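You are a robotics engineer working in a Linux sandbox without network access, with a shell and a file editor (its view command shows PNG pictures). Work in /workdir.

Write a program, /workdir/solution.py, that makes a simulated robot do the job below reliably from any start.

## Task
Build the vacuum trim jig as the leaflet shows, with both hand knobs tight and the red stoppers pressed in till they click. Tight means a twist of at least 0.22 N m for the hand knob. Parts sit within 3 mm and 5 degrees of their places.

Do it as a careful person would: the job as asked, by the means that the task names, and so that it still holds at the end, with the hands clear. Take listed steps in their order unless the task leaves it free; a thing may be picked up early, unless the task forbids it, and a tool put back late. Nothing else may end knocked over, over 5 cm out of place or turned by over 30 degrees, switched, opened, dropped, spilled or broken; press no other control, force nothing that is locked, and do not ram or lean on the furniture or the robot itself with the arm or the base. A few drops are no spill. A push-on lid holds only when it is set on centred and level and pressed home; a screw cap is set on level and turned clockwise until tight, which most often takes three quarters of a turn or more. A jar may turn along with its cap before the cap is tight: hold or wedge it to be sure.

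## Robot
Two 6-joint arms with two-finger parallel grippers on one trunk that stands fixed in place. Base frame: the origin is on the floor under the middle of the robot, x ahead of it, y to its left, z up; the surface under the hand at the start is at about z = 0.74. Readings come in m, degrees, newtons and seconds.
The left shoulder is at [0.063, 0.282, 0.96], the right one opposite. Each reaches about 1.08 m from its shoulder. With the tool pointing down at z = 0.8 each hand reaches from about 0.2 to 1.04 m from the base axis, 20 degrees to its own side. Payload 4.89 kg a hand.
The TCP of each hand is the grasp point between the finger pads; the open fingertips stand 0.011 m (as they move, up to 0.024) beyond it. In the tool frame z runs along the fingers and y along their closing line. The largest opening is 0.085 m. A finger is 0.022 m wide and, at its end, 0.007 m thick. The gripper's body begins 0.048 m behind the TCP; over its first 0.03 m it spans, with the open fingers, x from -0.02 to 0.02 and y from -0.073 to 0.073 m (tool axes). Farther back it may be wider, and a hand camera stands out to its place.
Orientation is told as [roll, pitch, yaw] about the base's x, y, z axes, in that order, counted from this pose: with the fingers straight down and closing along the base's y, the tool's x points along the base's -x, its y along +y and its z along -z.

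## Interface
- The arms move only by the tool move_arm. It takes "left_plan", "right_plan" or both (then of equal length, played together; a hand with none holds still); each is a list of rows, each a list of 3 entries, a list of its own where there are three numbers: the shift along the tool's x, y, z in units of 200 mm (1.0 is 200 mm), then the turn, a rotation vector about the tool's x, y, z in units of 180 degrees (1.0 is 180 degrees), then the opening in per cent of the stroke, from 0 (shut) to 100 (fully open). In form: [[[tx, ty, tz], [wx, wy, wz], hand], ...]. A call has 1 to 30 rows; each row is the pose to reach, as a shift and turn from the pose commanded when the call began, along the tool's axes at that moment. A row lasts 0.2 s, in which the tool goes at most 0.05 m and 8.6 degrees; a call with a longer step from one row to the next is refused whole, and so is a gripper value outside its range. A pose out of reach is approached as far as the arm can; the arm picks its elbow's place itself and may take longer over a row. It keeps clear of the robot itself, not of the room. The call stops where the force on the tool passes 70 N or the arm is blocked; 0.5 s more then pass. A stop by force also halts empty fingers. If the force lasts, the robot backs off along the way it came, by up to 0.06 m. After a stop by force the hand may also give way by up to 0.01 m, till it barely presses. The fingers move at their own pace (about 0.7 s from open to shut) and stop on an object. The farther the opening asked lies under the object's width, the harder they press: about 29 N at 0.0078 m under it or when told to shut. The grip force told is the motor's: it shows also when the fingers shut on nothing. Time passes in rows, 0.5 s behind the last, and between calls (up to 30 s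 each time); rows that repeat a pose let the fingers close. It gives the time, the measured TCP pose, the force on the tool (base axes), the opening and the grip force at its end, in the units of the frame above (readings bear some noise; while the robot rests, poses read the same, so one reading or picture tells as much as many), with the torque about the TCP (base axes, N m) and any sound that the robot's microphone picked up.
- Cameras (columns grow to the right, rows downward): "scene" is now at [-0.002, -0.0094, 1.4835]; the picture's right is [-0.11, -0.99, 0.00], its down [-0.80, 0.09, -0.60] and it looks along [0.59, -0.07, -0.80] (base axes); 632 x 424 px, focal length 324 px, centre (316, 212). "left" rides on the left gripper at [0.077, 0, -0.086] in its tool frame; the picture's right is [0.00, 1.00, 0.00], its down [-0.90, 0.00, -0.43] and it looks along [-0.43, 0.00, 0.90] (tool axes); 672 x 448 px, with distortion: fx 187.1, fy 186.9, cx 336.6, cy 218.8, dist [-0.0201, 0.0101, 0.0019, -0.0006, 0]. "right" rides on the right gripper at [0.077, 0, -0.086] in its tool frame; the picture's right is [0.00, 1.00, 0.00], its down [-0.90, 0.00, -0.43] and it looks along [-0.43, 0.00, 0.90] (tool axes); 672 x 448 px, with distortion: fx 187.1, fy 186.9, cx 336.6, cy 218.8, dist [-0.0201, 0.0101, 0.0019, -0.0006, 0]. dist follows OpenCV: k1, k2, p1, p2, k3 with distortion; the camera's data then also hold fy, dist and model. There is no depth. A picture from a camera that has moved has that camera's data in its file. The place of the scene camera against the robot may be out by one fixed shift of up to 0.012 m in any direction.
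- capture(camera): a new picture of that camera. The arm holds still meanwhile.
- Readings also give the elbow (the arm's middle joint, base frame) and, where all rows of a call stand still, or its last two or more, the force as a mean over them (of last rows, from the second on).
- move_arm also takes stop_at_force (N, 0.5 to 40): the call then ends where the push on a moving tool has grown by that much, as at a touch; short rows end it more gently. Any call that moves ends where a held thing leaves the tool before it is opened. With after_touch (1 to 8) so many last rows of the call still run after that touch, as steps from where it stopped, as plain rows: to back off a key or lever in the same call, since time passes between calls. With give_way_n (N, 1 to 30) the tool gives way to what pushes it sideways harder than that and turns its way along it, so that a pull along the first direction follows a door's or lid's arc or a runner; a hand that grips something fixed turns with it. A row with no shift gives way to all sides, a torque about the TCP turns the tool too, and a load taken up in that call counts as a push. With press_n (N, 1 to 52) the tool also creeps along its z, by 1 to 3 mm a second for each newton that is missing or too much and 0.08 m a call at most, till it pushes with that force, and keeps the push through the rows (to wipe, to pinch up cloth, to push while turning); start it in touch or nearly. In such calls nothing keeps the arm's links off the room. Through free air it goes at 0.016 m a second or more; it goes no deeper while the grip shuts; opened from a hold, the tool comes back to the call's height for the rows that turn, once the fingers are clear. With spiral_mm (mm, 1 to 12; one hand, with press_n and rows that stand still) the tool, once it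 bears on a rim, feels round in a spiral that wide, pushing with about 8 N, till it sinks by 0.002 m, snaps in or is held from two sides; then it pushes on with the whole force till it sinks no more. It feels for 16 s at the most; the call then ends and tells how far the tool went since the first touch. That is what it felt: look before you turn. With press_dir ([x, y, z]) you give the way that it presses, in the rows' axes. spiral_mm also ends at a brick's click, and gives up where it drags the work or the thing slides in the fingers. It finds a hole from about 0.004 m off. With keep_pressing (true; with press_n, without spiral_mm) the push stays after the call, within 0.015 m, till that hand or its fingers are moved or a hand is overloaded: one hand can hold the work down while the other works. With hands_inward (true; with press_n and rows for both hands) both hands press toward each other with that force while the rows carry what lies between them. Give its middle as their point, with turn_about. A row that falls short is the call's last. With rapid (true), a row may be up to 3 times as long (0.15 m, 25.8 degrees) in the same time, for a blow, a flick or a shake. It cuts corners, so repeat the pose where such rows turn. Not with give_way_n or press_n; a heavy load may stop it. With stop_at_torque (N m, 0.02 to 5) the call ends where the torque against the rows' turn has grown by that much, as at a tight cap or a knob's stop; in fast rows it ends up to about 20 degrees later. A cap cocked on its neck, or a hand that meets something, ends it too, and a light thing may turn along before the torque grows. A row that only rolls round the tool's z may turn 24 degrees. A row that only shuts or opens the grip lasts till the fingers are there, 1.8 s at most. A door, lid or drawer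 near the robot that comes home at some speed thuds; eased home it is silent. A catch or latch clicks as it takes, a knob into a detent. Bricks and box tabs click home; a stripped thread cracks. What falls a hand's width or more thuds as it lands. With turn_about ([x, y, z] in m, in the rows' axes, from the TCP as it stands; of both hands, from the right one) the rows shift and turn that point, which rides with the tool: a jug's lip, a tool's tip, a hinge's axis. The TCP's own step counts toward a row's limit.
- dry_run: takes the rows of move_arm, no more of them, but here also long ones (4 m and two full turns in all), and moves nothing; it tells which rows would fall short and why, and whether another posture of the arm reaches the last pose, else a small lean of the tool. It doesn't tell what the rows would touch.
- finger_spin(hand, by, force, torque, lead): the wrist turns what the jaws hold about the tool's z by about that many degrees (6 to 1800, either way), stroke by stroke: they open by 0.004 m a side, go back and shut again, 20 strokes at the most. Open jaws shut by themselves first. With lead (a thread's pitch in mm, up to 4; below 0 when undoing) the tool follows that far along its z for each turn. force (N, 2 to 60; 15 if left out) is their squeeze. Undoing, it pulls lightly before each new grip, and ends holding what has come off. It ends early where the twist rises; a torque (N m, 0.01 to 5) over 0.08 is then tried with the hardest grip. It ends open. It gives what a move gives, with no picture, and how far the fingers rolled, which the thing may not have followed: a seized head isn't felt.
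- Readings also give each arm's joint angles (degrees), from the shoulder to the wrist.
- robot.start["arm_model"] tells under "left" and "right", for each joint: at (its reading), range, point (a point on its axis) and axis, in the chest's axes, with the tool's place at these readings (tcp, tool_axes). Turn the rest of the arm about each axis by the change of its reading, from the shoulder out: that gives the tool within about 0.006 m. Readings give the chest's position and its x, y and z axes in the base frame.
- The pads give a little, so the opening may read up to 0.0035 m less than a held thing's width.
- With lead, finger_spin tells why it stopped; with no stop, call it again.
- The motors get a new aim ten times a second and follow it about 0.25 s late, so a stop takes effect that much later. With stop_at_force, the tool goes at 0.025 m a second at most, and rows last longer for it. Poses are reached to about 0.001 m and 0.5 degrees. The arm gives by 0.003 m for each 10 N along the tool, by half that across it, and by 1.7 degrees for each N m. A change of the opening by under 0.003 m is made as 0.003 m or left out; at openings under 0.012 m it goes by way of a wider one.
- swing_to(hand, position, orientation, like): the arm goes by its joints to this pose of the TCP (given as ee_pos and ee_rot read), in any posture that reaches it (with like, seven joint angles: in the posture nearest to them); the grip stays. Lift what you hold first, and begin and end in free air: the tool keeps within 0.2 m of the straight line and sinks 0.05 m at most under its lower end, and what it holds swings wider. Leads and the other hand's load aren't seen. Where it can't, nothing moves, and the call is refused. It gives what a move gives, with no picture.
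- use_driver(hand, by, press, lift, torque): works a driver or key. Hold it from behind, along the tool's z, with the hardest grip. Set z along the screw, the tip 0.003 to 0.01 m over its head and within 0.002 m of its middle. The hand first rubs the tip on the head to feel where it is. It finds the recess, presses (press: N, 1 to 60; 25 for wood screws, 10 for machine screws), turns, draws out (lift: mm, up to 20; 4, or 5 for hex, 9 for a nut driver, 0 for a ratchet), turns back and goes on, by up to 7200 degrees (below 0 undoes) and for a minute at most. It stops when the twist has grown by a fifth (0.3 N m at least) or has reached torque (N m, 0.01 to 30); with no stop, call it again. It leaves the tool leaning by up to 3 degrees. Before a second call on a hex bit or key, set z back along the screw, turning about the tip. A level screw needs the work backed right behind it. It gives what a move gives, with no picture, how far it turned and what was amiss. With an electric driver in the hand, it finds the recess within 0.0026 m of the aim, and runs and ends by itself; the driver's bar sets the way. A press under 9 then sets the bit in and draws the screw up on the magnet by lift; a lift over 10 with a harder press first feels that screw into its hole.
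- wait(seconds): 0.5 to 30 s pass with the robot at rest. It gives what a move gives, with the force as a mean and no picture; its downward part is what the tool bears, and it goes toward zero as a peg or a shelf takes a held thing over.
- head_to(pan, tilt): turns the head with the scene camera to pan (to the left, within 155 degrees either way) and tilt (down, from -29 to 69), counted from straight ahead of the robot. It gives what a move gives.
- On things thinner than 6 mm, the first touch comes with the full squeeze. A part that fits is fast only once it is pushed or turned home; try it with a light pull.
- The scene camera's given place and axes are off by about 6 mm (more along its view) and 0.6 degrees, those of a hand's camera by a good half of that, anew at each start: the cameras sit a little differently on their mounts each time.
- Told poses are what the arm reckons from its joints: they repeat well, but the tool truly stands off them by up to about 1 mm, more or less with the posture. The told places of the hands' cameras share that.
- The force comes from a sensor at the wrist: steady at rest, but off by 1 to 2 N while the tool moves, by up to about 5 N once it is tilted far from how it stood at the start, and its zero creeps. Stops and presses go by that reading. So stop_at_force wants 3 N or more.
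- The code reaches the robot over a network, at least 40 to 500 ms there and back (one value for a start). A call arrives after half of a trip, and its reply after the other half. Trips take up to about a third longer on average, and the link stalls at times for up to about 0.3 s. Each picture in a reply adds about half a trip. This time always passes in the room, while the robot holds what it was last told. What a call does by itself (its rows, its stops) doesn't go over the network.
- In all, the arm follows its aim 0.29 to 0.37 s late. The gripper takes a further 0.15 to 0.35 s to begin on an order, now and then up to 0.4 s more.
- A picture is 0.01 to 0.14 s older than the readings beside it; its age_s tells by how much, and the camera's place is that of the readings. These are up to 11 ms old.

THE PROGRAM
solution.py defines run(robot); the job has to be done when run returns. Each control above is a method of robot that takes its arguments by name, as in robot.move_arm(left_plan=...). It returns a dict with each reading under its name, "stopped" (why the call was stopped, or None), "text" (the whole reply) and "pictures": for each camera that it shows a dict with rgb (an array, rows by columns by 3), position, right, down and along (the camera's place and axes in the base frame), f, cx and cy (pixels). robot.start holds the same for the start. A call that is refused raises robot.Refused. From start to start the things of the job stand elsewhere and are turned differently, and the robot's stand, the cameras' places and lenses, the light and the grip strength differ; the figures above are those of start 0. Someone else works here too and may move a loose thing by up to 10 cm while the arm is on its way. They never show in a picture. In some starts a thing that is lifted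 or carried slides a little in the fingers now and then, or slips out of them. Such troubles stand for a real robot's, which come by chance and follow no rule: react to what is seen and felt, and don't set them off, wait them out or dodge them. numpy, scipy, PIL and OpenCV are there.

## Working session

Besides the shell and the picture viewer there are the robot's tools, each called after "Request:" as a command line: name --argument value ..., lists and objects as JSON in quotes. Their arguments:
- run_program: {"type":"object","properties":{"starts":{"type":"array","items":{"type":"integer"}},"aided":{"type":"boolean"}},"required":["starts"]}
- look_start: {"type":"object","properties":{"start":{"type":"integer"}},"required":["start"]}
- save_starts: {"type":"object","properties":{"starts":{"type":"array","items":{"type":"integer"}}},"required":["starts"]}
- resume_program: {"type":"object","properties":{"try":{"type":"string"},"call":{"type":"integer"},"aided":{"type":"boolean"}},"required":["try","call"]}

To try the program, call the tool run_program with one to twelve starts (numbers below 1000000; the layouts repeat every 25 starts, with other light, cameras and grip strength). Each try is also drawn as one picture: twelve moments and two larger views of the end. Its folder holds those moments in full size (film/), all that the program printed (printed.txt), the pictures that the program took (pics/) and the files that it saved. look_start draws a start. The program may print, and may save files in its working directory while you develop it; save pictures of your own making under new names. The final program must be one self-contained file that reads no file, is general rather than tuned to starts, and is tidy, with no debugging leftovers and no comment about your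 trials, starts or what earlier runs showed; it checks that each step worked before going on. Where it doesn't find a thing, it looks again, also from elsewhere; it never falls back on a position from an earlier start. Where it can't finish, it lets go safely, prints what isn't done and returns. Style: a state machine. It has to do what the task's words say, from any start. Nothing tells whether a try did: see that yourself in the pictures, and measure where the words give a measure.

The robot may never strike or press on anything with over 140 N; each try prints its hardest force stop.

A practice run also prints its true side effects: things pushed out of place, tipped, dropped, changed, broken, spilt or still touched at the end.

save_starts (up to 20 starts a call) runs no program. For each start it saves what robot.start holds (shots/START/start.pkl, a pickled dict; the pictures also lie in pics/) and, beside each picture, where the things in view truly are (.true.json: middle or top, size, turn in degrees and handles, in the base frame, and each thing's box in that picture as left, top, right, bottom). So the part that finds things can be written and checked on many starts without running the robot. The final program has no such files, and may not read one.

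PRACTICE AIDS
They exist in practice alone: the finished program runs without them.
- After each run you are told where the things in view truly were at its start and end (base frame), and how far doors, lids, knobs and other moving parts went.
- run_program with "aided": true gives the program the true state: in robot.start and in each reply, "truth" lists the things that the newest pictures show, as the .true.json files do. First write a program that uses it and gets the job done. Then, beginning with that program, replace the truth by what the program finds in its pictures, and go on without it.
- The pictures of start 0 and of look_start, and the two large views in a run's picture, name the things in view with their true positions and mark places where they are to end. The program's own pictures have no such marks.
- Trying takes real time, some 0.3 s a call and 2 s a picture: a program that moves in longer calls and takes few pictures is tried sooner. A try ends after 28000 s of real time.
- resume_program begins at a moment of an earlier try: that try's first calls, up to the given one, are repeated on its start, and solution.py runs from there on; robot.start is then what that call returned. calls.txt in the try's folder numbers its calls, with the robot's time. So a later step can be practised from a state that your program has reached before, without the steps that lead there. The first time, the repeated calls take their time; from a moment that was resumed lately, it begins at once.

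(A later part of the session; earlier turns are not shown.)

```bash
        self.go(shifted(self.transfer.end, (self.step.entry - self.drop + 0.012) * UP) @ inverse(self.arm.hold))
        return self.aim

    def aim(self):
        """Brings the part right over its seat; after tries that failed, a little to one side after another."""
        arm, part, step, bench = self.arm, self.part, self.step, self.bench
        view = arm.look()
        self.check_hold(view)
        if bench.jig_in(view)[0] < 60:
            arm.move(shifted(arm.aim, bench.frame[:3, :3] @ (0, -0.08, 0.01)))
            view = arm.look()
        self.goal = bench.sight_seat(view, step, self.seat)
        offset = TRIAL_OFFSETS[self.trials % len(TRIAL_OFFSETS)] * (2 if part.kind == 'knob' else 1)
        tool = self.tool_for(shifted(self.goal, self.goal[:3, :2] @ offset), step.entry + 0.002)
        low = self.tool_for(self.goal, min(self.drop + 0.004, step.entry - 0.003))
        if not arm.kinematics.reaches(low) or hand_room(arm, *hand_hull(arm.width, arm.width), low[None], self.obstacles(part))[0] < -0.001:
            note('BAD HOLD')  #D
            return self.set_aside
        if gap(arm.aim, tool)[0] > 0.02 or gap(arm.aim, tool)[1] > 4:
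            arm.move(shifted(tool, 0.012 * UP))
        arm.settle(tool, step.guides + (part.pose[2, 2] < 0) * 2 * part.shape.middle)
        return self.thread if part.kind == 'knob' else self.insert

    def insert(self):
        arm, part, step, goal = self.arm, self.part, self.step, self.goal
        rep = lambda tag: note(tag, 'part off', (inverse(goal) @ part.pose)[:3, 3] * 1e3, np.degrees(rotvec((inverse(goal) @ part.pose)[:3, :3])), 'F', arm.force, 'T', arm.torque)  #D
        rep('over')  #D
        arm.lower(self.height_over(goal) - max(step.entry - 0.004, self.drop), CREEP, 4)
        rep('entered')  #D
        if self.height_over(goal) < step.entry - 0.001:
            arm.lower(self.height_over(goal) - self.drop, (0.003, 1), 8)
            rep('home')  #D
            self.check_hold(arm.look())
            note('height %.1f' % (self.height_over(goal) * 1e3))  #D
            if self.height_over(goal) < step.entry - 0.002:
                return self.draw_near if part.kind == 'nest' else self.release
        return self.withdraw

    def withdraw(self):
        note('RETRY', self.part.kind)  #D
        way = self.goal[2, 3] + self.step.entry + 0.008 - self.part.corners[:, 2].min()
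        self.arm.move(shifted(self.arm.aim, way * UP), SLOW)
        self.trials += 1
        if self.trials > 2 * len(TRIAL_OFFSETS):
            self.failure = f'the {self.part.kind} does not go in'
        return self.set_aside if self.failure or self.trials % 7 == 0 else self.aim

    def draw_near(self):
        """Slides the jig by its nest, a little, if a hand could not stand upright over one of the studs."""
        bench = self.bench
        tools = [pose(apply(bench.base.pose, seat[:3, 3] + 0.055 * UP), FINGERS_DOWN)
                 for step, seat in bench.open_seats if step.kind == 'knob']
        shift = shift_into_reach(bench.base, tools, self.arms, [t for t in self.obstacles(self.part) if t not in bench.built])
        note('shift', shift * 1e3)  #D
        if shift.any():
            before = self.arm.tool
            self.arm.feel([shifted(self.arm.aim, shift)], (0.003, 1), 30)
            bench.move_jig(self.arm.tool @ inverse(before) @ bench.base.pose)
        return self.release

    def stroke(self, degrees, pace, **options):
        """Turns the hand about the stud, clockwise, and follows the thread down."""
        shares = np.linspace(0, 1, int(np.ceil(abs(degrees) / pace)) + 1)[1:]
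        return self.arm.play([shifted(turned_about(self.arm.aim, self.goal[:3, 3], -share * degrees),
                                      -share * degrees / 360 * PITCH * UP) for share in shares], **options)

    def thread(self):
        """Sets the knob on its stud and gives it half a turn; a light pull tells whether the thread has taken."""
        arm = self.arm
        free, self.idle_torque = arm.force[2], arm.torque[2]
        arm.lower(0.007, CREEP, 4)
        note('touch', (inverse(self.goal) @ self.part.pose)[:3, 3] * 1e3)  #D
        self.stroke_start, self.strokes = arm.aim, 1
        self.stroke(180, 8, press_n=4, press_dir=(-arm.aim[2, :3]).tolist())
        down = arm.aim
        arm.move(shifted(down, 0.005 * UP), CREEP)
        note('pull %.1f' % (arm.force[2] - free))  #D
        if arm.force[2] - free < -3:
            arm.play([shifted(down, 0.001 * UP)])
            return self.tighten
        arm.move(shifted(arm.aim, 0.006 * UP))
        self.stroke(-180, 15, rapid=True)
        self.trials += 1
        return self.withdraw

    def tighten(self):
        """A half turn from a new grip; once the twist rises, small steps till the knob is tight."""
        arm, part = self.arm, self.part
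        start = shifted(self.stroke_start, -min(self.strokes * PITCH / 2, 0.006) * UP)

        def turned():
            return (yaw_of(start) - yaw_of(arm.aim) + 45) % 360 - 45

        arm.load = None
        back = [turned_about(arm.aim, self.goal[:3, 3], share * turned()) for share in np.arange(1, 10) / 10]
        arm.play([KNOB_SWING, *back, start, start, 0], rapid=True)
        if abs(arm.width - self.transfer.grasps.width) > 0.004:
            raise Upset('the knob has left its stud')
        self.strokes += 1
        twists = [0]
        if self.stroke(180 - turned(), 15, stop_at_torque=0.16, rapid=True):
            while turned() < 174 and max(twists) < TIGHT and len(twists) < 30:
                self.stroke(6, 6)
                twists.append(arm.torque[2] - self.idle_torque)
                if len(twists) > 4 and max(twists[:-3]) > max(0.26, max(twists[-3:]) - 0.005):
                    twists.append(TIGHT)
        note('stroke', self.strokes, 'turned %.0f' % turned(), np.array(twists), 'twist %.2f' % (arm.torque[2] - self.idle_torque), arm.force, 'w %.1f' % (arm.width * 1e3))  #D
        part.pose = set_on('knob', arm.tool @ arm.hold, self.goal)
        if max(twists) >= TIGHT:
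            return self.release
        if self.strokes > 18:
            raise Upset('the knob does not get tight')
        return self.tighten

    def release(self):
        self.let_go()
        return self.press if self.part.kind == 'stopper' else self.verify

    def press(self):
        """Pushes the stopper home with the shut fingertips, harder and harder till it clicks."""
        arm, part = self.arm, self.part
        shut = Grasps('stopper', 0, np.array([pose(0.0215 * UP, turn('y', tilt) @ FINGERS_DOWN) @ pose(-fingertip(0) * UP)
                                              for tilt in (0,)]), np.zeros(1))
        poses = symmetric('stopper', self.goal)
        tools = poses @ pose(0.021 * UP, FINGERS_DOWN) @ pose(-fingertip(0) * UP)
        tool = min(tools, key=lambda T: gap(T, arm.aim)[1])
        arm.play([0])
        arm.move(shifted(tool, 0.012 * UP))
        for force in (10, 20, 30, 40):
            arm.feel([shifted(tool, -0.014 * UP)], CREEP, force)
            note('press', force, 'height %.1f' % ((arm.tool[2, 3] - tool[2, 3]) * 1e3), arm.force, arm.reading['text'][-300:].replace('\n', ' / '), [k for k in arm.reading])  #D
            arm.move(shifted(tool, 0.008 * UP))
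        arm.move(shifted(tool, 0.04 * UP))
        return self.verify

    def verify(self):
        """Checks that the part sits in its seat; if not, it counts as loose again."""
        bench, part, others = self.bench, self.part, self.bench.things(self.part)
        for second in (False, True):
            views = self.look_round(part.middle, 1, 0.07) if second else [self.arm.look()]
            for view in views:
                seen = bench.sight_jig(view)
                meant = set_on(part.kind, part.pose, seen @ self.seat)
                free, level = Thing(part.kind, meant), Thing(part.kind, meant)
                refine([view], [free], spread(0.002, 1.5), NEAR, others)
                refine([view], [level], IN_SEAT, NEAR, others)
                rating = Rating([view], free, others)
                note('SEATED', part.kind, (free.pose - meant)[:3, 3] @ seen[:3, :3] * 1e3, np.degrees(rotvec(free.pose[:3, :3] @ meant[:3, :3].T)), 'level', (level.pose - meant)[:3, 3] @ seen[:3, :3] * 1e3, 'edges %.2f colour %.2f' % (rating.edges, rating.colour))  #D
                keep('seated', [view], others + [free])  #D
                if rating.edges > IN_SIGHT and max(np.divide(gap(free.pose, meant), (0.0027, 4))) < 1:
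                    part.pose = bench.base.pose @ inverse(seen) @ level.pose
                    bench.build_in(part, self.seat, inverse(seen) @ meant)
                    self.setbacks = self.trials = 0
                    return self.choose
        self.setback(f'the {part.kind} does not sit in its seat')
        refine(views or [view], [part], FREE, WIDE, others)
        if Rating(views or [view], part, others).edges < IN_SIGHT:
            self.lose(part)
        return self.choose

    # ---- states: troubles, and the end

    def recover(self):
        """After a knock, a slip or a surprise: the hand draws back, and that place is looked at anew."""
        arm = self.arm
        if arm is None:
            return self.finish if self.failure else self.find_base
        if arm.load and arm.width < self.transfer.grasps.width - 0.005:
            self.lose(arm.load)
            arm.load = None
        elif self.scans:
            self.hints.append(arm.tool[:3, 3])
        if not arm.load:
            arm.opening = min(arm.width + 0.006, STROKE)
        arm.move(backed_off(arm.aim, 0.04), SLOW)
        self.shelf = None
        return self.set_aside if arm.load else self.choose if self.scans or self.failure else self.find_base

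    def finish(self):
        if self.arm:
            self.go(self.arm.home)
E
python - <<'E'
import sys; sys.path.insert(0,'/workdir/tools')
from ed import *
sub('f_find.py','''    def holds(self''','''    def widened(self, margin):
        return Region(self.frame, *(np.add(bounds, (-margin, margin)) for bounds in (self.x_range, self.y_range)))

    def holds(self''')
sub('k_job.py',"self.step, self.trials = self.bench.open_seats[0][0], self.trials","self.step = self.bench.open_seats[0][0]")
E
cat /tmp/s0.txt /tmp/s1.txt
```

```text
bash: line 177: setsid: command not found
bash: line 177: setsid: command not found
```

```bash
cd /workdir; ls; wc -l src/*; cat tools/build.sh; cat src/y_dev.py
```

```text
__pycache__
pics
runs
shots
solution.py
src
start0
tools
view
   152 src/a_kin.py
   197 src/b_shape.py
   161 src/c_parts.py
    45 src/d_hand.py
   362 src/e_view.py
   130 src/f_find.py
   248 src/g_small.py
   264 src/h_plan.py
   178 src/i_arm.py
   171 src/j_job.py
   499 src/k_job.py
    33 src/x1.py
    86 src/x2.py
    30 src/x3.py
    20 src/x4.py
    17 src/x5.py
    14 src/x6.py
    29 src/xlib.py
    39 src/xrig.py
    59 src/y_dev.py
  2734 total
#!/bin/bash
cd /workdir
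if [ "$1" = final ]; then cat src/[a-w]_*.py | grep -v '#D$' > solution.py; else cat src/[a-w]_*.py src/y_dev.py $@ > solution.py; fi
python -m py_compile solution.py && wc -l solution.py


# ---------------------------------------------------------------- development harness
import builtins, pickle, time, glob, os, traceback, resource
np.set_printoptions(precision=2, suppress=True, linewidth=200)
_log = open('log.txt', 'w'); _t0 = time.time(); _P = [None]
def note(*a):
    builtins.print('%6.1f' % (_P[0].clock if _P[0] else 0), *a, file=_log, flush=True)
_KNOWN = ('clock', 'left_', 'right_', 'chest', 'head pan', 'truth')
def extra(r):
    return ' / '.join(l for l in r['text'].split('\n') if l.strip() and not l.startswith(_KNOWN) and 'joints allow' not in l and l != r['stopped'])[:400]
class Proxy:
    def __init__(s, robot):
        s.r = robot; s.start = robot.start; s.Refused = robot.Refused; s.calls = 0; s.clock = robot.start['clock']; s.truth = robot.start.get('truth'); s.pics = 0
    def __getattr__(s, name):
        f = getattr(s.r, name)
        def call(**k):
            s.calls += 1; r = f(**k); s.clock = r.get('clock', s.clock); s.truth = r.get('truth') or s.truth
            return r
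        return call
class _Pickler(pickle.Pickler):
    def persistent_id(s, o):
        if isinstance(o, type) and globals().get(o.__name__) is o and o.__module__ == Thing.__module__: return ('class', o.__name__)
        if isinstance(o, Shape): return ('shape', [k for k in SHAPES if SHAPES[k] is o][0])
        if isinstance(o, Proxy): return ('robot', 0)
        if isinstance(o, np.ndarray) and o.dtype == np.float32 and o.shape[:2] == (448, 672): return ('none', 0)
class _Unpickler(pickle.Unpickler):
    def persistent_load(s, p):
        return globals()[p[1]] if p[0] == 'class' else SHAPES[p[1]] if p[0] == 'shape' else _P[0] if p[0] == 'robot' else None
def dump(o, f):
    with open(f, 'wb') as h: _Pickler(h).dump(o)
def undump(f):
    import gc
    o = _Unpickler(open(f, 'rb')).load()
    for v in gc.get_objects():
        if isinstance(v, View) and v.__dict__.get('smooth', 0) is None: del v.__dict__['smooth']
    return o
def checkpoint(job, state):
    p = _P[0]; note('== %s call %d real %.0f cpu %.0f mem %.0f' % (state.__name__, p.calls, time.time() - _t0, time.process_time(), resource.getrusage(0).ru_maxrss / 1e3), getattr(job.part, 'kind', ''))
    if state.__name__ in SAVE_AT: dump((job, state.__name__, p.calls), 'state_%04d_%.1f.pkl' % (p.calls, p.clock))
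def keep(tag, views, things):
    p = _P[0]; dump((views, things), 'see_%04d_%s.pkl' % (p.calls, tag))
SAVE_AT = ('choose', 'seat', 'tighten', 'press')
def run(robot):
    p = _P[0] = Proxy(robot)
    try:
        if p.clock > 0:
            start = os.getcwd().split('_start')[-1]
            note('resume', os.getcwd(), p.clock); f = min(sorted(glob.glob('/workdir/runs/*_start%s/state_*.pkl' % start))[::-1], key=lambda f: abs(float(f[:-4].split('_')[-1]) - p.clock))
            job, name, p.calls = undump(f); note('resumed', f)
            if abs(float(f[:-4].split('_')[-1]) - p.clock) > 1:
                for a in job.arms: a.reading = p.start; a.aim = a.tool
            if 'patch' in globals(): name = patch(job) or name
            job.run(getattr(job, name))
        else:
            job = Job(p)
            job.run(job.find_base)
    except Exception:
        note(traceback.format_exc()); print(traceback.format_exc()[-700:])
```

```bash
cd /workdir; cat src/j_job.py; cat src/k_job.py
```

```text
# ---------------------------------------------------------------- the leaflet

class Step:
    """A step of the leaflet: a kind of part and its seats on the base (x, y, z in mm, and yaw).

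    The part meets its guides when it is entry mm over its seat, and may be let go up to drop mm over it.
    It meets them at the points that lie span from its middle, and its hosts are the parts that guide it.
    """

    def __init__(self, kind, seats, entry, drop=0, span=(0, 0), hosts=()):
        self.kind, self.entry, self.drop, self.hosts = kind, entry * MM, drop * MM, hosts
        self.seats = [flat_pose(x * MM, y * MM, z * MM, yaw) for x, y, z, yaw in seats]
        self.guides = np.outer((-MM, MM), (*span, 0))


def pair(x, y, z):
    return [(-x, y, z, 0), (x, y, z, 0)]


LEAFLET = [Step('ball', pair(153, -66, 11), 14, 9), Step('bushing', pair(153, 66, 9.5), 15.5, 6),
           Step('long wall', [(0, 52, 17, 180), (0, -52, 17, 0)], 8, 2, (130, 0)),
           Step('hose wall', [(115, 0, 25, 0)], 55, 0, (0, 48), ['long wall']),
           Step('baffle', [(0, 0, 25, 0)], 55, 0, (0, 48), ['long wall']),
           Step('plain wall', [(-115, 0, 25, 0)], 55, 0, (0, 48), ['long wall']),
           Step('gasket', [(0, 0, 80, 0)], 33, 13, (80, 0)), Step('nest', [(0, 0, 84, 0)], 29, 0, (80, 0)),
           Step('ring', pair(80, 0, 96), 17, 12), Step('knob', pair(80, 0, 106), 7),
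           Step('dowel', pair(28, 0, 100), 12, 3, hosts=['nest']), Step('stopper', pair(62, -32, 87), 9, 3, hosts=['nest']),
           Step('crown', [(0, 0, 112, 0)], 22, 0, (28, 0), ['dowel'])]
PITCH, TIGHT = 0.00125, 0.31    # the studs' thread, and the twist in N m that a knob is given


# ---------------------------------------------------------------- what is where

IN_HAND = spread((0.002, 0.0003, 0.002), (0.7, 5, 0.5))
IN_SEAT = spread((0.001, 0.001, 0.0003), (0.2, 0.2, 0.5))
SEEN_ANEW = spread((0.005, 0.005, 0.0005), (0.06, 0.06, 2))
IN_SIGHT = 0.45    # the share of its edges that a close view shows of a thing that is there


class Bench:
    """The jig as far as it is built, and all else that lies on the bench."""

    def __init__(self, base, scene):
        self.base, self.built, self.loose = base, [base], []
        self.open_seats = [(step, seat) for step in LEAFLET for seat in step.seats]
        self.seats = {}    # for each built part: its pose on the base as the leaflet has it
        self.set_frame(scene)

    def set_frame(self, scene):
        """The bench's frame lies under the base, with its front towards the robot."""
        self.frame = self.base.pose @ flat_pose(0, 0, 0, 180 * (self.base.pose[0, 1] < 0))
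        self.backdrop = Thing('backdrop', self.frame)
        self.fixtures = [find_leaflet(scene, self.frame)]

    def things(self, but=None):
        return [thing for thing in self.built + self.fixtures + self.loose if thing is not but]

    def obstacles(self, but=None):
        return self.things(but) + [self.backdrop]

    def region(self, half, front, back):
        return Region(self.frame, (-half, half), (front, back))

    def missing(self):
        wanted = Counter(['rack'] + [step.kind for step, _ in self.open_seats])
        return list((wanted - Counter(thing.kind for thing in self.loose)).elements())

    def recognise(self, views, region):
        """Drops the things that have left a region, and adds the missing ones that lie there."""
        self.regain_jig(views, region)
        for thing in [thing for thing in self.loose if region.holds(thing.middle)]:
            if has_gone(views, thing, self.things(thing)):
                note('GONE', thing.kind)  #D
                self.loose.remove(thing)
        before = len(self.loose)  #D
        large = find_large(views, self.missing(), self.things(), region.widened(0.08))
        if len(self.fixtures) == 1:
            self.fixtures += [Thing('rest', shifted(thing.pose, -0.014 * UP)) for thing in large if thing.kind == 'gasket']
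        self.loose += large
        self.loose += find_small(views, [kind for kind in self.missing() if kind in SMALL], self.things(), region)
        for t in self.loose[before:]: note('found', t.kind, apply(inverse(self.frame), t.middle) * 1e3, 'tilt %.0f' % angle_between(t.pose[:3, 2], UP))  #D
        note('missing', self.missing())  #D
        keep('survey', views, self.things())  #D

    def move_jig(self, T):
        """Takes the base to stand at a new pose, with all that is built on it."""
        change = flat_pose(*T[:2, 3], TABLE, yaw_of(T)) @ inverse(self.base.pose)
        for thing in self.built:
            thing.pose = change @ thing.pose

    def regain_jig(self, views, region):
        """Finds the jig anew, by its topmost flat part, if the views show that it has been moved."""
        top = [thing for thing in self.built if thing.kind in ('base', 'gasket', 'nest')][-1]
        probe = Thing(top.kind, top.pose)
        if has_gone(views, probe, self.things(top)):
            foot = top.pose[2, 3] - TABLE
            level = foot + {'base': 0.025, 'gasket': 0.004, 'nest': 0.012}[top.kind]
            found = [thing for rating, thing in find_flat(views, [top.kind], pose(foot * UP), level, region.widened(0.15), 2, [])
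                     if rating.borne_out and gap(thing.pose, top.pose)[1] < 90]
            probe = found[0] if found else top
            note('JIG MOVED', gap(probe.pose, top.pose))  #D
        self.move_jig(probe.pose @ inverse(top.pose) @ self.base.pose)

    def jig_in(self, view):
        """The length of the jig's edges that a view should show, and the share of them that it does show."""
        ratings = [Rating([view], thing, self.things(thing)) for thing in self.built if thing.kind not in SMALL]
        length = sum(rating.length for rating in ratings)
        return length, sum(rating.length * rating.edges for rating in ratings) / max(length, 1)

    def sight_jig(self, view):
        """Follows the jig; gives the base's pose as this view shows it, which takes in the arm's own error here."""
        group, before = [Thing(thing.kind, thing.pose) for thing in self.built], self.base.pose
        refine([view], group, SEEN_ANEW, WIDE, self.fixtures + self.loose)
        self.move_jig(group[0].pose)
        length, share = self.jig_in(view)
        D = inverse(before) @ group[0].pose; note('base seen', D[:3, 3] * 1e3, np.degrees(rotvec(D[:3, :3])), 'length %.0f edges %.2f' % (length, share))  #D
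        if length > 100 and share < 0.35:
            self.move_jig(before)
            raise Upset('the jig is not where it was')
        return group[0].pose

    def sight_seat(self, view, step, seat):
        """The pose that a part is to take, going by the base and by the parts that guide it."""
        seen = self.sight_jig(view)
        jig = flat_pose(*seen[:3, 3], yaw_of(seen))
        goal = flat_pose(*apply(seen, seat[:3, 3]), yaw_of(seen @ seat))
        planned, actual = [], []
        for host in self.built:
            if host.kind in step.hosts:
                meant = jig @ self.seats[host]
                found = Thing(host.kind, seen @ inverse(self.base.pose) @ host.pose)
                refine([view], [found], IN_SEAT, NEAR, self.things(host), found.pose[:3, :3])
                guide = np.clip(apply(inverse(meant), goal[:3, 3] + step.entry * UP),
                                host.shape.corners.min(0), host.shape.corners.max(0))
                planned.append(apply(meant, guide)[:2])
                actual.append(apply(found.pose, guide)[:2])
                note('  host', host.kind, (actual[-1] - planned[-1]) @ jig[:2, :2] * 1e3, 'edges %.2f' % Rating([view], found, self.things(host)).edges)  #D
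        if planned:
            lines = [complex(*(points[-1] - points[0])) for points in (actual, planned)]
            goal = twisted(goal, np.r_[np.mean(actual, 0) - np.mean(planned, 0), 0, 0, 0,
                                       np.angle(lines[0] * lines[1].conjugate())], goal[:3, 3])
        return goal

    def build_in(self, part, seat, meant):
        self.loose.remove(part)
        self.built.append(part)
        self.seats[part] = meant
        self.open_seats = [entry for entry in self.open_seats if entry[1] is not seat]


def set_on(kind, T, goal):
    """The pose at a goal that a part at a pose takes with the least turn."""
    if kind in ROUND + ('knob',):
        if kind in TWO_ENDED and T[2, 2] < 0:
            goal = goal @ pose(2 * SHAPES[kind].middle, turn('x', 180))
        return pose(goal[:3, 3], aligning(T[:3, 2], goal[:3, 2]) @ T[:3, :3])
    return min(symmetric(kind, goal), key=lambda S: gap(S, T)[1])


def slid_pose(view, part, others):
    """The pose of a part that has slid or swung between the pads, by trying many."""
    pads, tries = apply(view.tool, (0, 0, 0.012)), []
    swing = min(0.006 / part.shape.radius, 0.2)
    for x, z, pitch in product((-0.01, -0.005, 0, 0.005, 0.01), (-0.004, 0, 0.004, 0.009), np.arange(-3, 4) * swing):
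        trial = Thing(part.kind, twisted(part.pose, np.r_[view.tool[:3, :3] @ (x, 0, z), pitch * view.tool[:3, 1]], pads))
        refine([view], [trial], IN_HAND, (5, 3, 1.8, 1.4), others, view.tool[:3, :3])
        distance, angle = gap(trial.pose, part.pose)
        tries.append((Rating([view], trial, others).edges - 5 * distance - angle / 400, trial.pose))
    return max(tries, key=lambda entry: entry[0])[1]


# ---------------------------------------------------------------- the job

PATIENCE = 14    # setbacks in a row after which the job is given up
TRIAL_OFFSETS = [np.zeros(2)] * 2 + [reach * np.array([np.cos(a), np.sin(a)]) for reach in (0.0006, 0.0012)
                                     for a in np.radians((0, 180, 90, 270, 45, 225, 135, 315))]


class Job:
    """The state machine: each state is a method that returns the next one, or None at the end."""

    def __init__(self, robot):
        self.robot, self.arms = robot, [Arm(robot, hand) for hand in HANDS]
        self.scene = self.bench = self.arm = self.failure = None
        self.step = self.part = self.transfer = self.seat = self.drop = self.goal = self.shelf = None
        self.stroke_start = self.idle_torque = None
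        self.views, self.hints, self.snags = [], [], Counter()
        self.setbacks = self.scans = self.trials = self.strokes = 0

    def run(self, state):
        while state:
            checkpoint(self, state)  #D
            try:
                state = state()
            except (Upset, self.robot.Refused) as upset:
                note('UPSET', upset)  #D
                state = self.recover if self.setback(str(upset)) < 2 * PATIENCE else None
        if self.failure:
            undone = self.bench.open_seats if self.bench else [(step, None) for step in LEAFLET]
            print(f'Not done ({self.failure}):', ', '.join(step.kind for step, _ in undone))

    def setback(self, why):
        self.setbacks += 1
        note('SETBACK', self.setbacks, why)  #D
        if self.setbacks > PATIENCE:
            self.failure = self.failure or why
        return self.setbacks

    # ---- moving and looking

    def obstacles(self, but=None):
        return self.bench.obstacles(but) if self.bench else []

    def take_over(self, arm):
        """Makes an arm the working one; the other goes out of its way."""
        if self.arm not in (None, arm):
            self.go(self.arm.home)
        self.arm = arm

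    def go(self, goal):
        self.arm.travel(goal, self.obstacles(self.arm.load))

    def look_at(self, point, height, slant, arms=None, **wishes):
        """A new view of a point by a hand camera, in a list that is empty if there is no place for one."""
        ways = [(*arm.viewpoint(point, height, slant, self.obstacles(), **wishes), arm) for arm in arms or self.arms]
        _, tool, arm = min(ways, key=lambda way: way[0] + 1.2 * (way[2] is not self.arm))
        if tool is None:
            return []
        self.take_over(arm)
        self.go(tool)
        return [arm.look()]

    def look_round(self, point, count, height):
        views = []
        for _ in range(count):
            views += self.look_at(point, point[2] + height, 20, earlier=views)
        return views

    def scan(self, arm):
        """Views of all of the bench that is nearest to an arm, from other places at each scan."""
        views, aside = [], 0.065 * (self.scans % 2)
        for k, x in enumerate(np.arange(-0.39 - aside, 0.46, 0.13)):
            for y in (-0.2, -0.04, 0.13)[::(-1) ** k]:
                point = apply(self.bench.frame, (x, y - aside / 2, 0))
                if arm is min(self.arms, key=lambda arm: np.linalg.norm((point - arm.kinematics.shoulder)[:2])):
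                    views += self.look_at(point, TABLE + 0.15, 6, [arm])
        return views

    def lose(self, part):
        """Takes a part to lie at an unknown place near the one where it was last."""
        note('LOST', part.kind)  #D
        if part in self.bench.loose:
            self.bench.loose.remove(part)
        self.hints.append(part.middle)

    # ---- states: getting to know the bench

    def find_base(self):
        for arm in self.arms:
            self.take_over(arm)
        self.go(self.arm.home)
        self.arm = None
        zone = Region(pose(TABLE * UP), (0.25, 1.15), (-0.85, 0.85))
        for head in (None, (0, 50), (25, 45), (-25, 45)):
            if head:
                self.robot.head_to(pan=head[0], tilt=head[1])
            self.scene = View(self.robot.capture(camera='scene')['pictures']['scene'], Camera())
            self.scene.camera.balance([self.scene], zone.points(0.02).reshape(-1, 3))
            guesses = find_flat([self.scene], ['base'], np.eye(4), 0.025, zone, 3, [])
            if guesses and guesses[0][0].borne_out:
                self.bench = Bench(guesses[0][1], self.scene)
                return self.calibrate_cameras
        self.failure = 'the base was not found'
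        return self.finish

    def calibrate_cameras(self):
        """Finds the base exactly, and by it the places of the hands' cameras; each then scans its side."""
        bench, base = self.bench, self.bench.base
        self.arms = [arm for arm in self.arms if np.linalg.norm((base.middle - arm.kinematics.shoulder)[:2]) < 0.97]
        self.views, rough = [], base.pose
        for arm in self.arms:
            self.take_over(arm)
            views = []
            for x, spin in ((0, 0), (0.1, 120), (0, 60), (0, -60), (-0.1, -120)):
                views += self.look_at(apply(bench.frame, (x, -0.03, 0)), TABLE + 0.16, 6, [arm], spins=[spin])
            arm.camera.balance(views, bench.region(0.45, -0.26, 0.2).points(0.02).reshape(-1, 3))
            guesses = find_flat(views[:1], ['base'], np.eye(4), 0.025, bench.region(0.28, -0.2, 0.2), 2, [])
            if not guesses:
                raise Upset('a hand camera does not show the base')
            calibrate(views, [guesses[0][1]], (20, 15, 11, 8, 6, 4, 3, 2, 1.4, 1.4))
            turns = [Thing('base', guesses[0][1].pose @ flat_pose(0, 0, 0, yaw)) for yaw in (0, 180)]
< truncated lines 294-400 >
... self.obstacles(self.part))[0] > 0.002:
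                return width + 2 * space
        return width + 2 * LEAST_GAP

    def fetch(self):
        part, way, arm, others = self.part, self.transfer, self.transfer.arm, self.bench.things(self.part)
        self.take_over(arm)
        arm.opening = self.widest_opening(part.pose @ way.grasp, way.grasps.width)
        self.go(backed_off(part.pose @ way.grasp, 0.045))
        view, before = arm.look(), part.pose
        refine([view], [part], NUDGED, NEAR, others)
        rating = Rating([view], part, others)
        note('fetch', part.kind, 'moved %.1f %.1f' % (gap(before, part.pose)[0] * 1e3, gap(before, part.pose)[1]), 'edges %.2f colour %.2f len %.0f' % (rating.edges, rating.colour, rating.length))  #D
        keep('fetch', [view], self.bench.things())  #D
        if rating.length > 10 and rating.edges < IN_SIGHT - 0.1 * self.setbacks:
            self.setback(f'the {part.kind} is not where it was')
            self.lose(part)
            return self.choose
        tool = part.pose @ way.grasp
        if not arm.feel([backed_off(tool, 0.03), tool], SLOW, 6):
            arm.play([0])
            note('gripped %.1f for %.1f' % (arm.width * 1e3, way.grasps.width * 1e3), arm.reading[arm.hand + '_grip_force'])  #D
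            if -0.004 < arm.width - way.grasps.width < 0.0025:
                arm.load, arm.hold = part, pose((inverse(arm.tool) @ tool)[:3, 3] * (1, 0, 1)) @ inverse(way.grasp)
                self.shelf = way.end if self.seat is None else None
                return self.set_aside if self.seat is None else self.carry
        arm.shunned.append(tool)
        self.snags[part] += 1
        self.setback(f'the fingers did not get hold of the {part.kind}')
        self.let_go()
        self.hints.append(part.middle)
        return self.choose

    def check_hold(self, view):
        """Measures how the part sits between the fingers."""
        arm, part, others = self.arm, self.part, self.bench.things(self.part)
        if arm.width < self.transfer.grasps.width - 0.005:
            raise Upset(f'the {part.kind} has left the fingers')
        expected = part.pose
        refine([view], [part], IN_HAND, NEAR, others, view.tool[:3, :3])
        rating = Rating([view], part, others)
        if rating.edges < IN_SIGHT:
            other = Thing(part.kind, slid_pose(view, Thing(part.kind, expected), others))
            note('SLID? %.2f -> %.2f' % (rating.edges, Rating([view], other, others).edges), gap(other.pose, expected))  #D
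            if Rating([view], other, others).edges > rating.edges + 0.12:
                part.pose = other.pose
        note('hold', (inverse(view.tool) @ part.pose - arm.hold)[:3, 3] * 1e3, np.degrees(rotvec((inverse(view.tool) @ part.pose)[:3, :3] @ arm.hold[:3, :3].T)), 'edges %.2f colour %.2f' % (rating.edges, rating.colour))  #D
        arm.hold = inverse(view.tool) @ part.pose
        keep('hold', [view], self.bench.things())  #D

    def let_go(self):
        arm = self.arm
        opening = self.widest_opening(arm.tool, max(self.transfer.grasps.width, round(arm.width - 0.001, 3)))
        arm.load = None
        arm.play([opening, *paced([arm.aim, backed_off(arm.aim, 0.045)], GENTLE)], rapid=True)

    def set_aside(self):
        """Puts the part down on the bench: where the plan says, or else wherever the present hold allows."""
        arm, part, obstacles = self.arm, self.part, self.obstacles(self.part)
        self.setback(f'the {part.kind} had to be put down too often')
        if self.shelf is None:
            self.shelf = way_down(arm, self.transfer.grasps, self.transfer.start, obstacles, self.bench.region(0.42, -0.225, 0.2))
        self.go(shifted(self.shelf, 0.025 * UP) @ inverse(arm.hold))
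        self.check_hold(arm.look())
        tool = self.shelf @ inverse(arm.hold)
        if not arm.kinematics.reaches(tool) or hand_room(arm, *hand_hull(arm.width, arm.width), tool[None], obstacles)[0] < -0.001:
            tool = shifted(arm.aim, -0.025 * UP)
        arm.feel([shifted(tool, 0.012 * UP), shifted(tool, -0.001 * UP)], (0.003, 3), 4)
        note('aside', part.kind, 'foot %.1f' % ((part.corners[:, 2].min() - TABLE) * 1e3), arm.force)  #D
        self.let_go()
        part.pose = shifted(part.pose, (top_of(obstacles, part.middle[None])[0] - part.corners[:, 2].min()) * UP)
        self.shelf = None
        if part.kind not in SMALL:
            self.hints.append(part.middle)
        return self.choose

    # ---- states: fitting a part

    def tool_for(self, goal, height):
        """The tool's pose that holds the part at a height over a goal."""
        return shifted(set_on(self.part.kind, self.part.pose, goal), height * UP) @ inverse(self.arm.hold)

    def height_over(self, goal):
        """How far the highest point of the part's foot stands over its seat."""
        corners = self.part.corners
        foot = corners[(corners - self.part.middle) @ self.part.pose[:3, 2] * np.sign(self.part.pose[2, 2])
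                       < -self.part.shape.middle[2] + 0.001]
        return foot[:, 2].max() - goal[2, 3]

    def carry(self):
        self.go(shifted(self.transfer.end, (self.step.entry - self.drop + 0.012) * UP) @ inverse(self.arm.hold))
        return self.aim

    def aim(self):
        """Brings the part right over its seat; after tries that failed, a little to one side after another."""
        arm, part, step, bench = self.arm, self.part, self.step, self.bench
        view = arm.look()
        self.check_hold(view)
        if bench.jig_in(view)[0] < 60:
            arm.move(shifted(arm.aim, bench.frame[:3, :3] @ (0, -0.08, 0.01)))
            view = arm.look()
        self.goal = bench.sight_seat(view, step, self.seat)
        offset = TRIAL_OFFSETS[self.trials % len(TRIAL_OFFSETS)] * (2 if part.kind == 'knob' else 1)
        tool = self.tool_for(shifted(self.goal, self.goal[:3, :2] @ offset), step.entry + 0.002)
        low = self.tool_for(self.goal, min(self.drop + 0.004, step.entry - 0.003))
        if not arm.kinematics.reaches(low) or hand_room(arm, *hand_hull(arm.width, arm.width), low[None], self.obstacles(part))[0] < -0.001:
            note('BAD HOLD')  #D
            return self.set_aside
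        if gap(arm.aim, tool)[0] > 0.02 or gap(arm.aim, tool)[1] > 4:
            arm.move(shifted(tool, 0.012 * UP))
        arm.settle(tool, step.guides + (part.pose[2, 2] < 0) * 2 * part.shape.middle)
        return self.thread if part.kind == 'knob' else self.insert

    def insert(self):
        arm, part, step, goal = self.arm, self.part, self.step, self.goal
        rep = lambda tag: note(tag, 'part off', (inverse(goal) @ part.pose)[:3, 3] * 1e3, np.degrees(rotvec((inverse(goal) @ part.pose)[:3, :3])), 'F', arm.force, 'T', arm.torque)  #D
        rep('over')  #D
        arm.lower(self.height_over(goal) - max(step.entry - 0.004, self.drop), CREEP, 4)
        rep('entered')  #D
        if self.height_over(goal) < step.entry - 0.001:
            arm.lower(self.height_over(goal) - self.drop, (0.003, 1), 8)
            rep('home')  #D
            self.check_hold(arm.look())
            note('height %.1f' % (self.height_over(goal) * 1e3))  #D
            if self.height_over(goal) < step.entry - 0.002:
                return self.draw_near if part.kind == 'nest' else self.release
        return self.withdraw

    def withdraw(self):
        note('RETRY', self.part.kind)  #D
        way = self.goal[2, 3] + self.step.entry + 0.008 - self.part.corners[:, 2].min()
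        self.arm.move(shifted(self.arm.aim, way * UP), SLOW)
        self.trials += 1
        if self.trials > 2 * len(TRIAL_OFFSETS):
            self.failure = f'the {self.part.kind} does not go in'
        return self.set_aside if self.failure or self.trials % 7 == 0 else self.aim

    def draw_near(self):
        """Slides the jig by its nest, a little, if a hand could not stand upright over one of the studs."""
        bench = self.bench
        tools = [pose(apply(bench.base.pose, seat[:3, 3] + 0.055 * UP), FINGERS_DOWN)
                 for step, seat in bench.open_seats if step.kind == 'knob']
        shift = shift_into_reach(bench.base, tools, self.arms, [t for t in self.obstacles(self.part) if t not in bench.built])
        note('shift', shift * 1e3)  #D
        if shift.any():
            before = self.arm.tool
            self.arm.feel([shifted(self.arm.aim, shift)], (0.003, 1), 30)
            bench.move_jig(self.arm.tool @ inverse(before) @ bench.base.pose)
        return self.release

    def stroke(self, degrees, pace, **options):
        """Turns the hand about the stud, clockwise, and follows the thread down."""
        shares = np.linspace(0, 1, int(np.ceil(abs(degrees) / pace)) + 1)[1:]
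        return self.arm.play([shifted(turned_about(self.arm.aim, self.goal[:3, 3], -share * degrees),
                                      -share * degrees / 360 * PITCH * UP) for share in shares], **options)

    def thread(self):
        """Sets the knob on its stud and gives it half a turn; a light pull tells whether the thread has taken."""
        arm = self.arm
        free, self.idle_torque = arm.force[2], arm.torque[2]
        arm.lower(0.007, CREEP, 4)
        note('touch', (inverse(self.goal) @ self.part.pose)[:3, 3] * 1e3)  #D
        self.stroke_start, self.strokes = arm.aim, 1
        self.stroke(180, 8, press_n=4, press_dir=(-arm.aim[2, :3]).tolist())
        down = arm.aim
        arm.move(shifted(down, 0.005 * UP), CREEP)
        note('pull %.1f' % (arm.force[2] - free))  #D
        if arm.force[2] - free < -3:
            arm.play([shifted(down, 0.001 * UP)])
            return self.tighten
        arm.move(shifted(arm.aim, 0.006 * UP))
        self.stroke(-180, 15, rapid=True)
        self.trials += 1
        return self.withdraw

    def tighten(self):
        """A half turn from a new grip; once the twist rises, small steps till the knob is tight."""
        arm, part = self.arm, self.part
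        start = shifted(self.stroke_start, -min(self.strokes * PITCH / 2, 0.006) * UP)

        def turned():
            return (yaw_of(start) - yaw_of(arm.aim) + 45) % 360 - 45

        arm.load = None
        back = [turned_about(arm.aim, self.goal[:3, 3], share * turned()) for share in np.arange(1, 10) / 10]
        arm.play([KNOB_SWING, *back, start, start, 0], rapid=True)
        if abs(arm.width - self.transfer.grasps.width) > 0.004:
            raise Upset('the knob has left its stud')
        self.strokes += 1
        twists = [0]
        if self.stroke(180 - turned(), 15, stop_at_torque=0.16, rapid=True):
            while turned() < 174 and max(twists) < TIGHT and len(twists) < 30:
                self.stroke(6, 6)
                twists.append(arm.torque[2] - self.idle_torque)
                if len(twists) > 4 and max(twists[:-3]) > max(0.26, max(twists[-3:]) - 0.005):
                    twists.append(TIGHT)
        note('stroke', self.strokes, 'turned %.0f' % turned(), np.array(twists), 'twist %.2f' % (arm.torque[2] - self.idle_torque), arm.force, 'w %.1f' % (arm.width * 1e3))  #D
        part.pose = set_on('knob', arm.tool @ arm.hold, self.goal)
        if max(twists) >= TIGHT:
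            return self.release
        if self.strokes > 18:
            raise Upset('the knob does not get tight')
        return self.tighten

    def release(self):
        self.let_go()
        return self.press if self.part.kind == 'stopper' else self.verify

    def press(self):
        """Pushes the stopper home with the shut fingertips, harder and harder till it clicks."""
        arm, part = self.arm, self.part
        shut = Grasps('stopper', 0, np.array([pose(0.0215 * UP, turn('y', tilt) @ FINGERS_DOWN) @ pose(-fingertip(0) * UP)
                                              for tilt in (0,)]), np.zeros(1))
        poses = symmetric('stopper', self.goal)
        tools = poses @ pose(0.021 * UP, FINGERS_DOWN) @ pose(-fingertip(0) * UP)
        tool = min(tools, key=lambda T: gap(T, arm.aim)[1])
        arm.play([0])
        arm.move(shifted(tool, 0.012 * UP))
        for force in (10, 20, 30, 40):
            arm.feel([shifted(tool, -0.014 * UP)], CREEP, force)
            note('press', force, 'height %.1f' % ((arm.tool[2, 3] - tool[2, 3]) * 1e3), arm.force, arm.reading['text'][-300:].replace('\n', ' / '), [k for k in arm.reading])  #D
            arm.move(shifted(tool, 0.008 * UP))
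        arm.move(shifted(tool, 0.04 * UP))
        return self.verify

    def verify(self):
        """Checks that the part sits in its seat; if not, it counts as loose again."""
        bench, part, others = self.bench, self.part, self.bench.things(self.part)
        for second in (False, True):
            views = self.look_round(part.middle, 1, 0.07) if second else [self.arm.look()]
            for view in views:
                seen = bench.sight_jig(view)
                meant = set_on(part.kind, part.pose, seen @ self.seat)
                free, level = Thing(part.kind, meant), Thing(part.kind, meant)
                refine([view], [free], spread(0.002, 1.5), NEAR, others)
                refine([view], [level], IN_SEAT, NEAR, others)
                rating = Rating([view], free, others)
                note('SEATED', part.kind, (free.pose - meant)[:3, 3] @ seen[:3, :3] * 1e3, np.degrees(rotvec(free.pose[:3, :3] @ meant[:3, :3].T)), 'level', (level.pose - meant)[:3, 3] @ seen[:3, :3] * 1e3, 'edges %.2f colour %.2f' % (rating.edges, rating.colour))  #D
                keep('seated', [view], others + [free])  #D
                if rating.edges > IN_SIGHT and max(np.divide(gap(free.pose, meant), (0.0027, 4))) < 1:
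                    part.pose = bench.base.pose @ inverse(seen) @ level.pose
                    bench.build_in(part, self.seat, inverse(seen) @ meant)
                    self.setbacks = self.trials = 0
                    return self.choose
        self.setback(f'the {part.kind} does not sit in its seat')
        refine(views or [view], [part], FREE, WIDE, others)
        if Rating(views or [view], part, others).edges < IN_SIGHT:
            self.lose(part)
        return self.choose

    # ---- states: troubles, and the end

    def recover(self):
        """After a knock, a slip or a surprise: the hand draws back, and that place is looked at anew."""
        arm = self.arm
        if arm is None:
            return self.finish if self.failure else self.find_base
        if arm.load and arm.width < self.transfer.grasps.width - 0.005:
            self.lose(arm.load)
            arm.load = None
        elif self.scans:
            self.hints.append(arm.tool[:3, 3])
        if not arm.load:
            arm.opening = min(arm.width + 0.006, STROKE)
        arm.move(backed_off(arm.aim, 0.04), SLOW)
        self.shelf = None
        return self.set_aside if arm.load else self.choose if self.scans or self.failure else self.find_base

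    def finish(self):
        if self.arm:
            self.go(self.arm.home)
```

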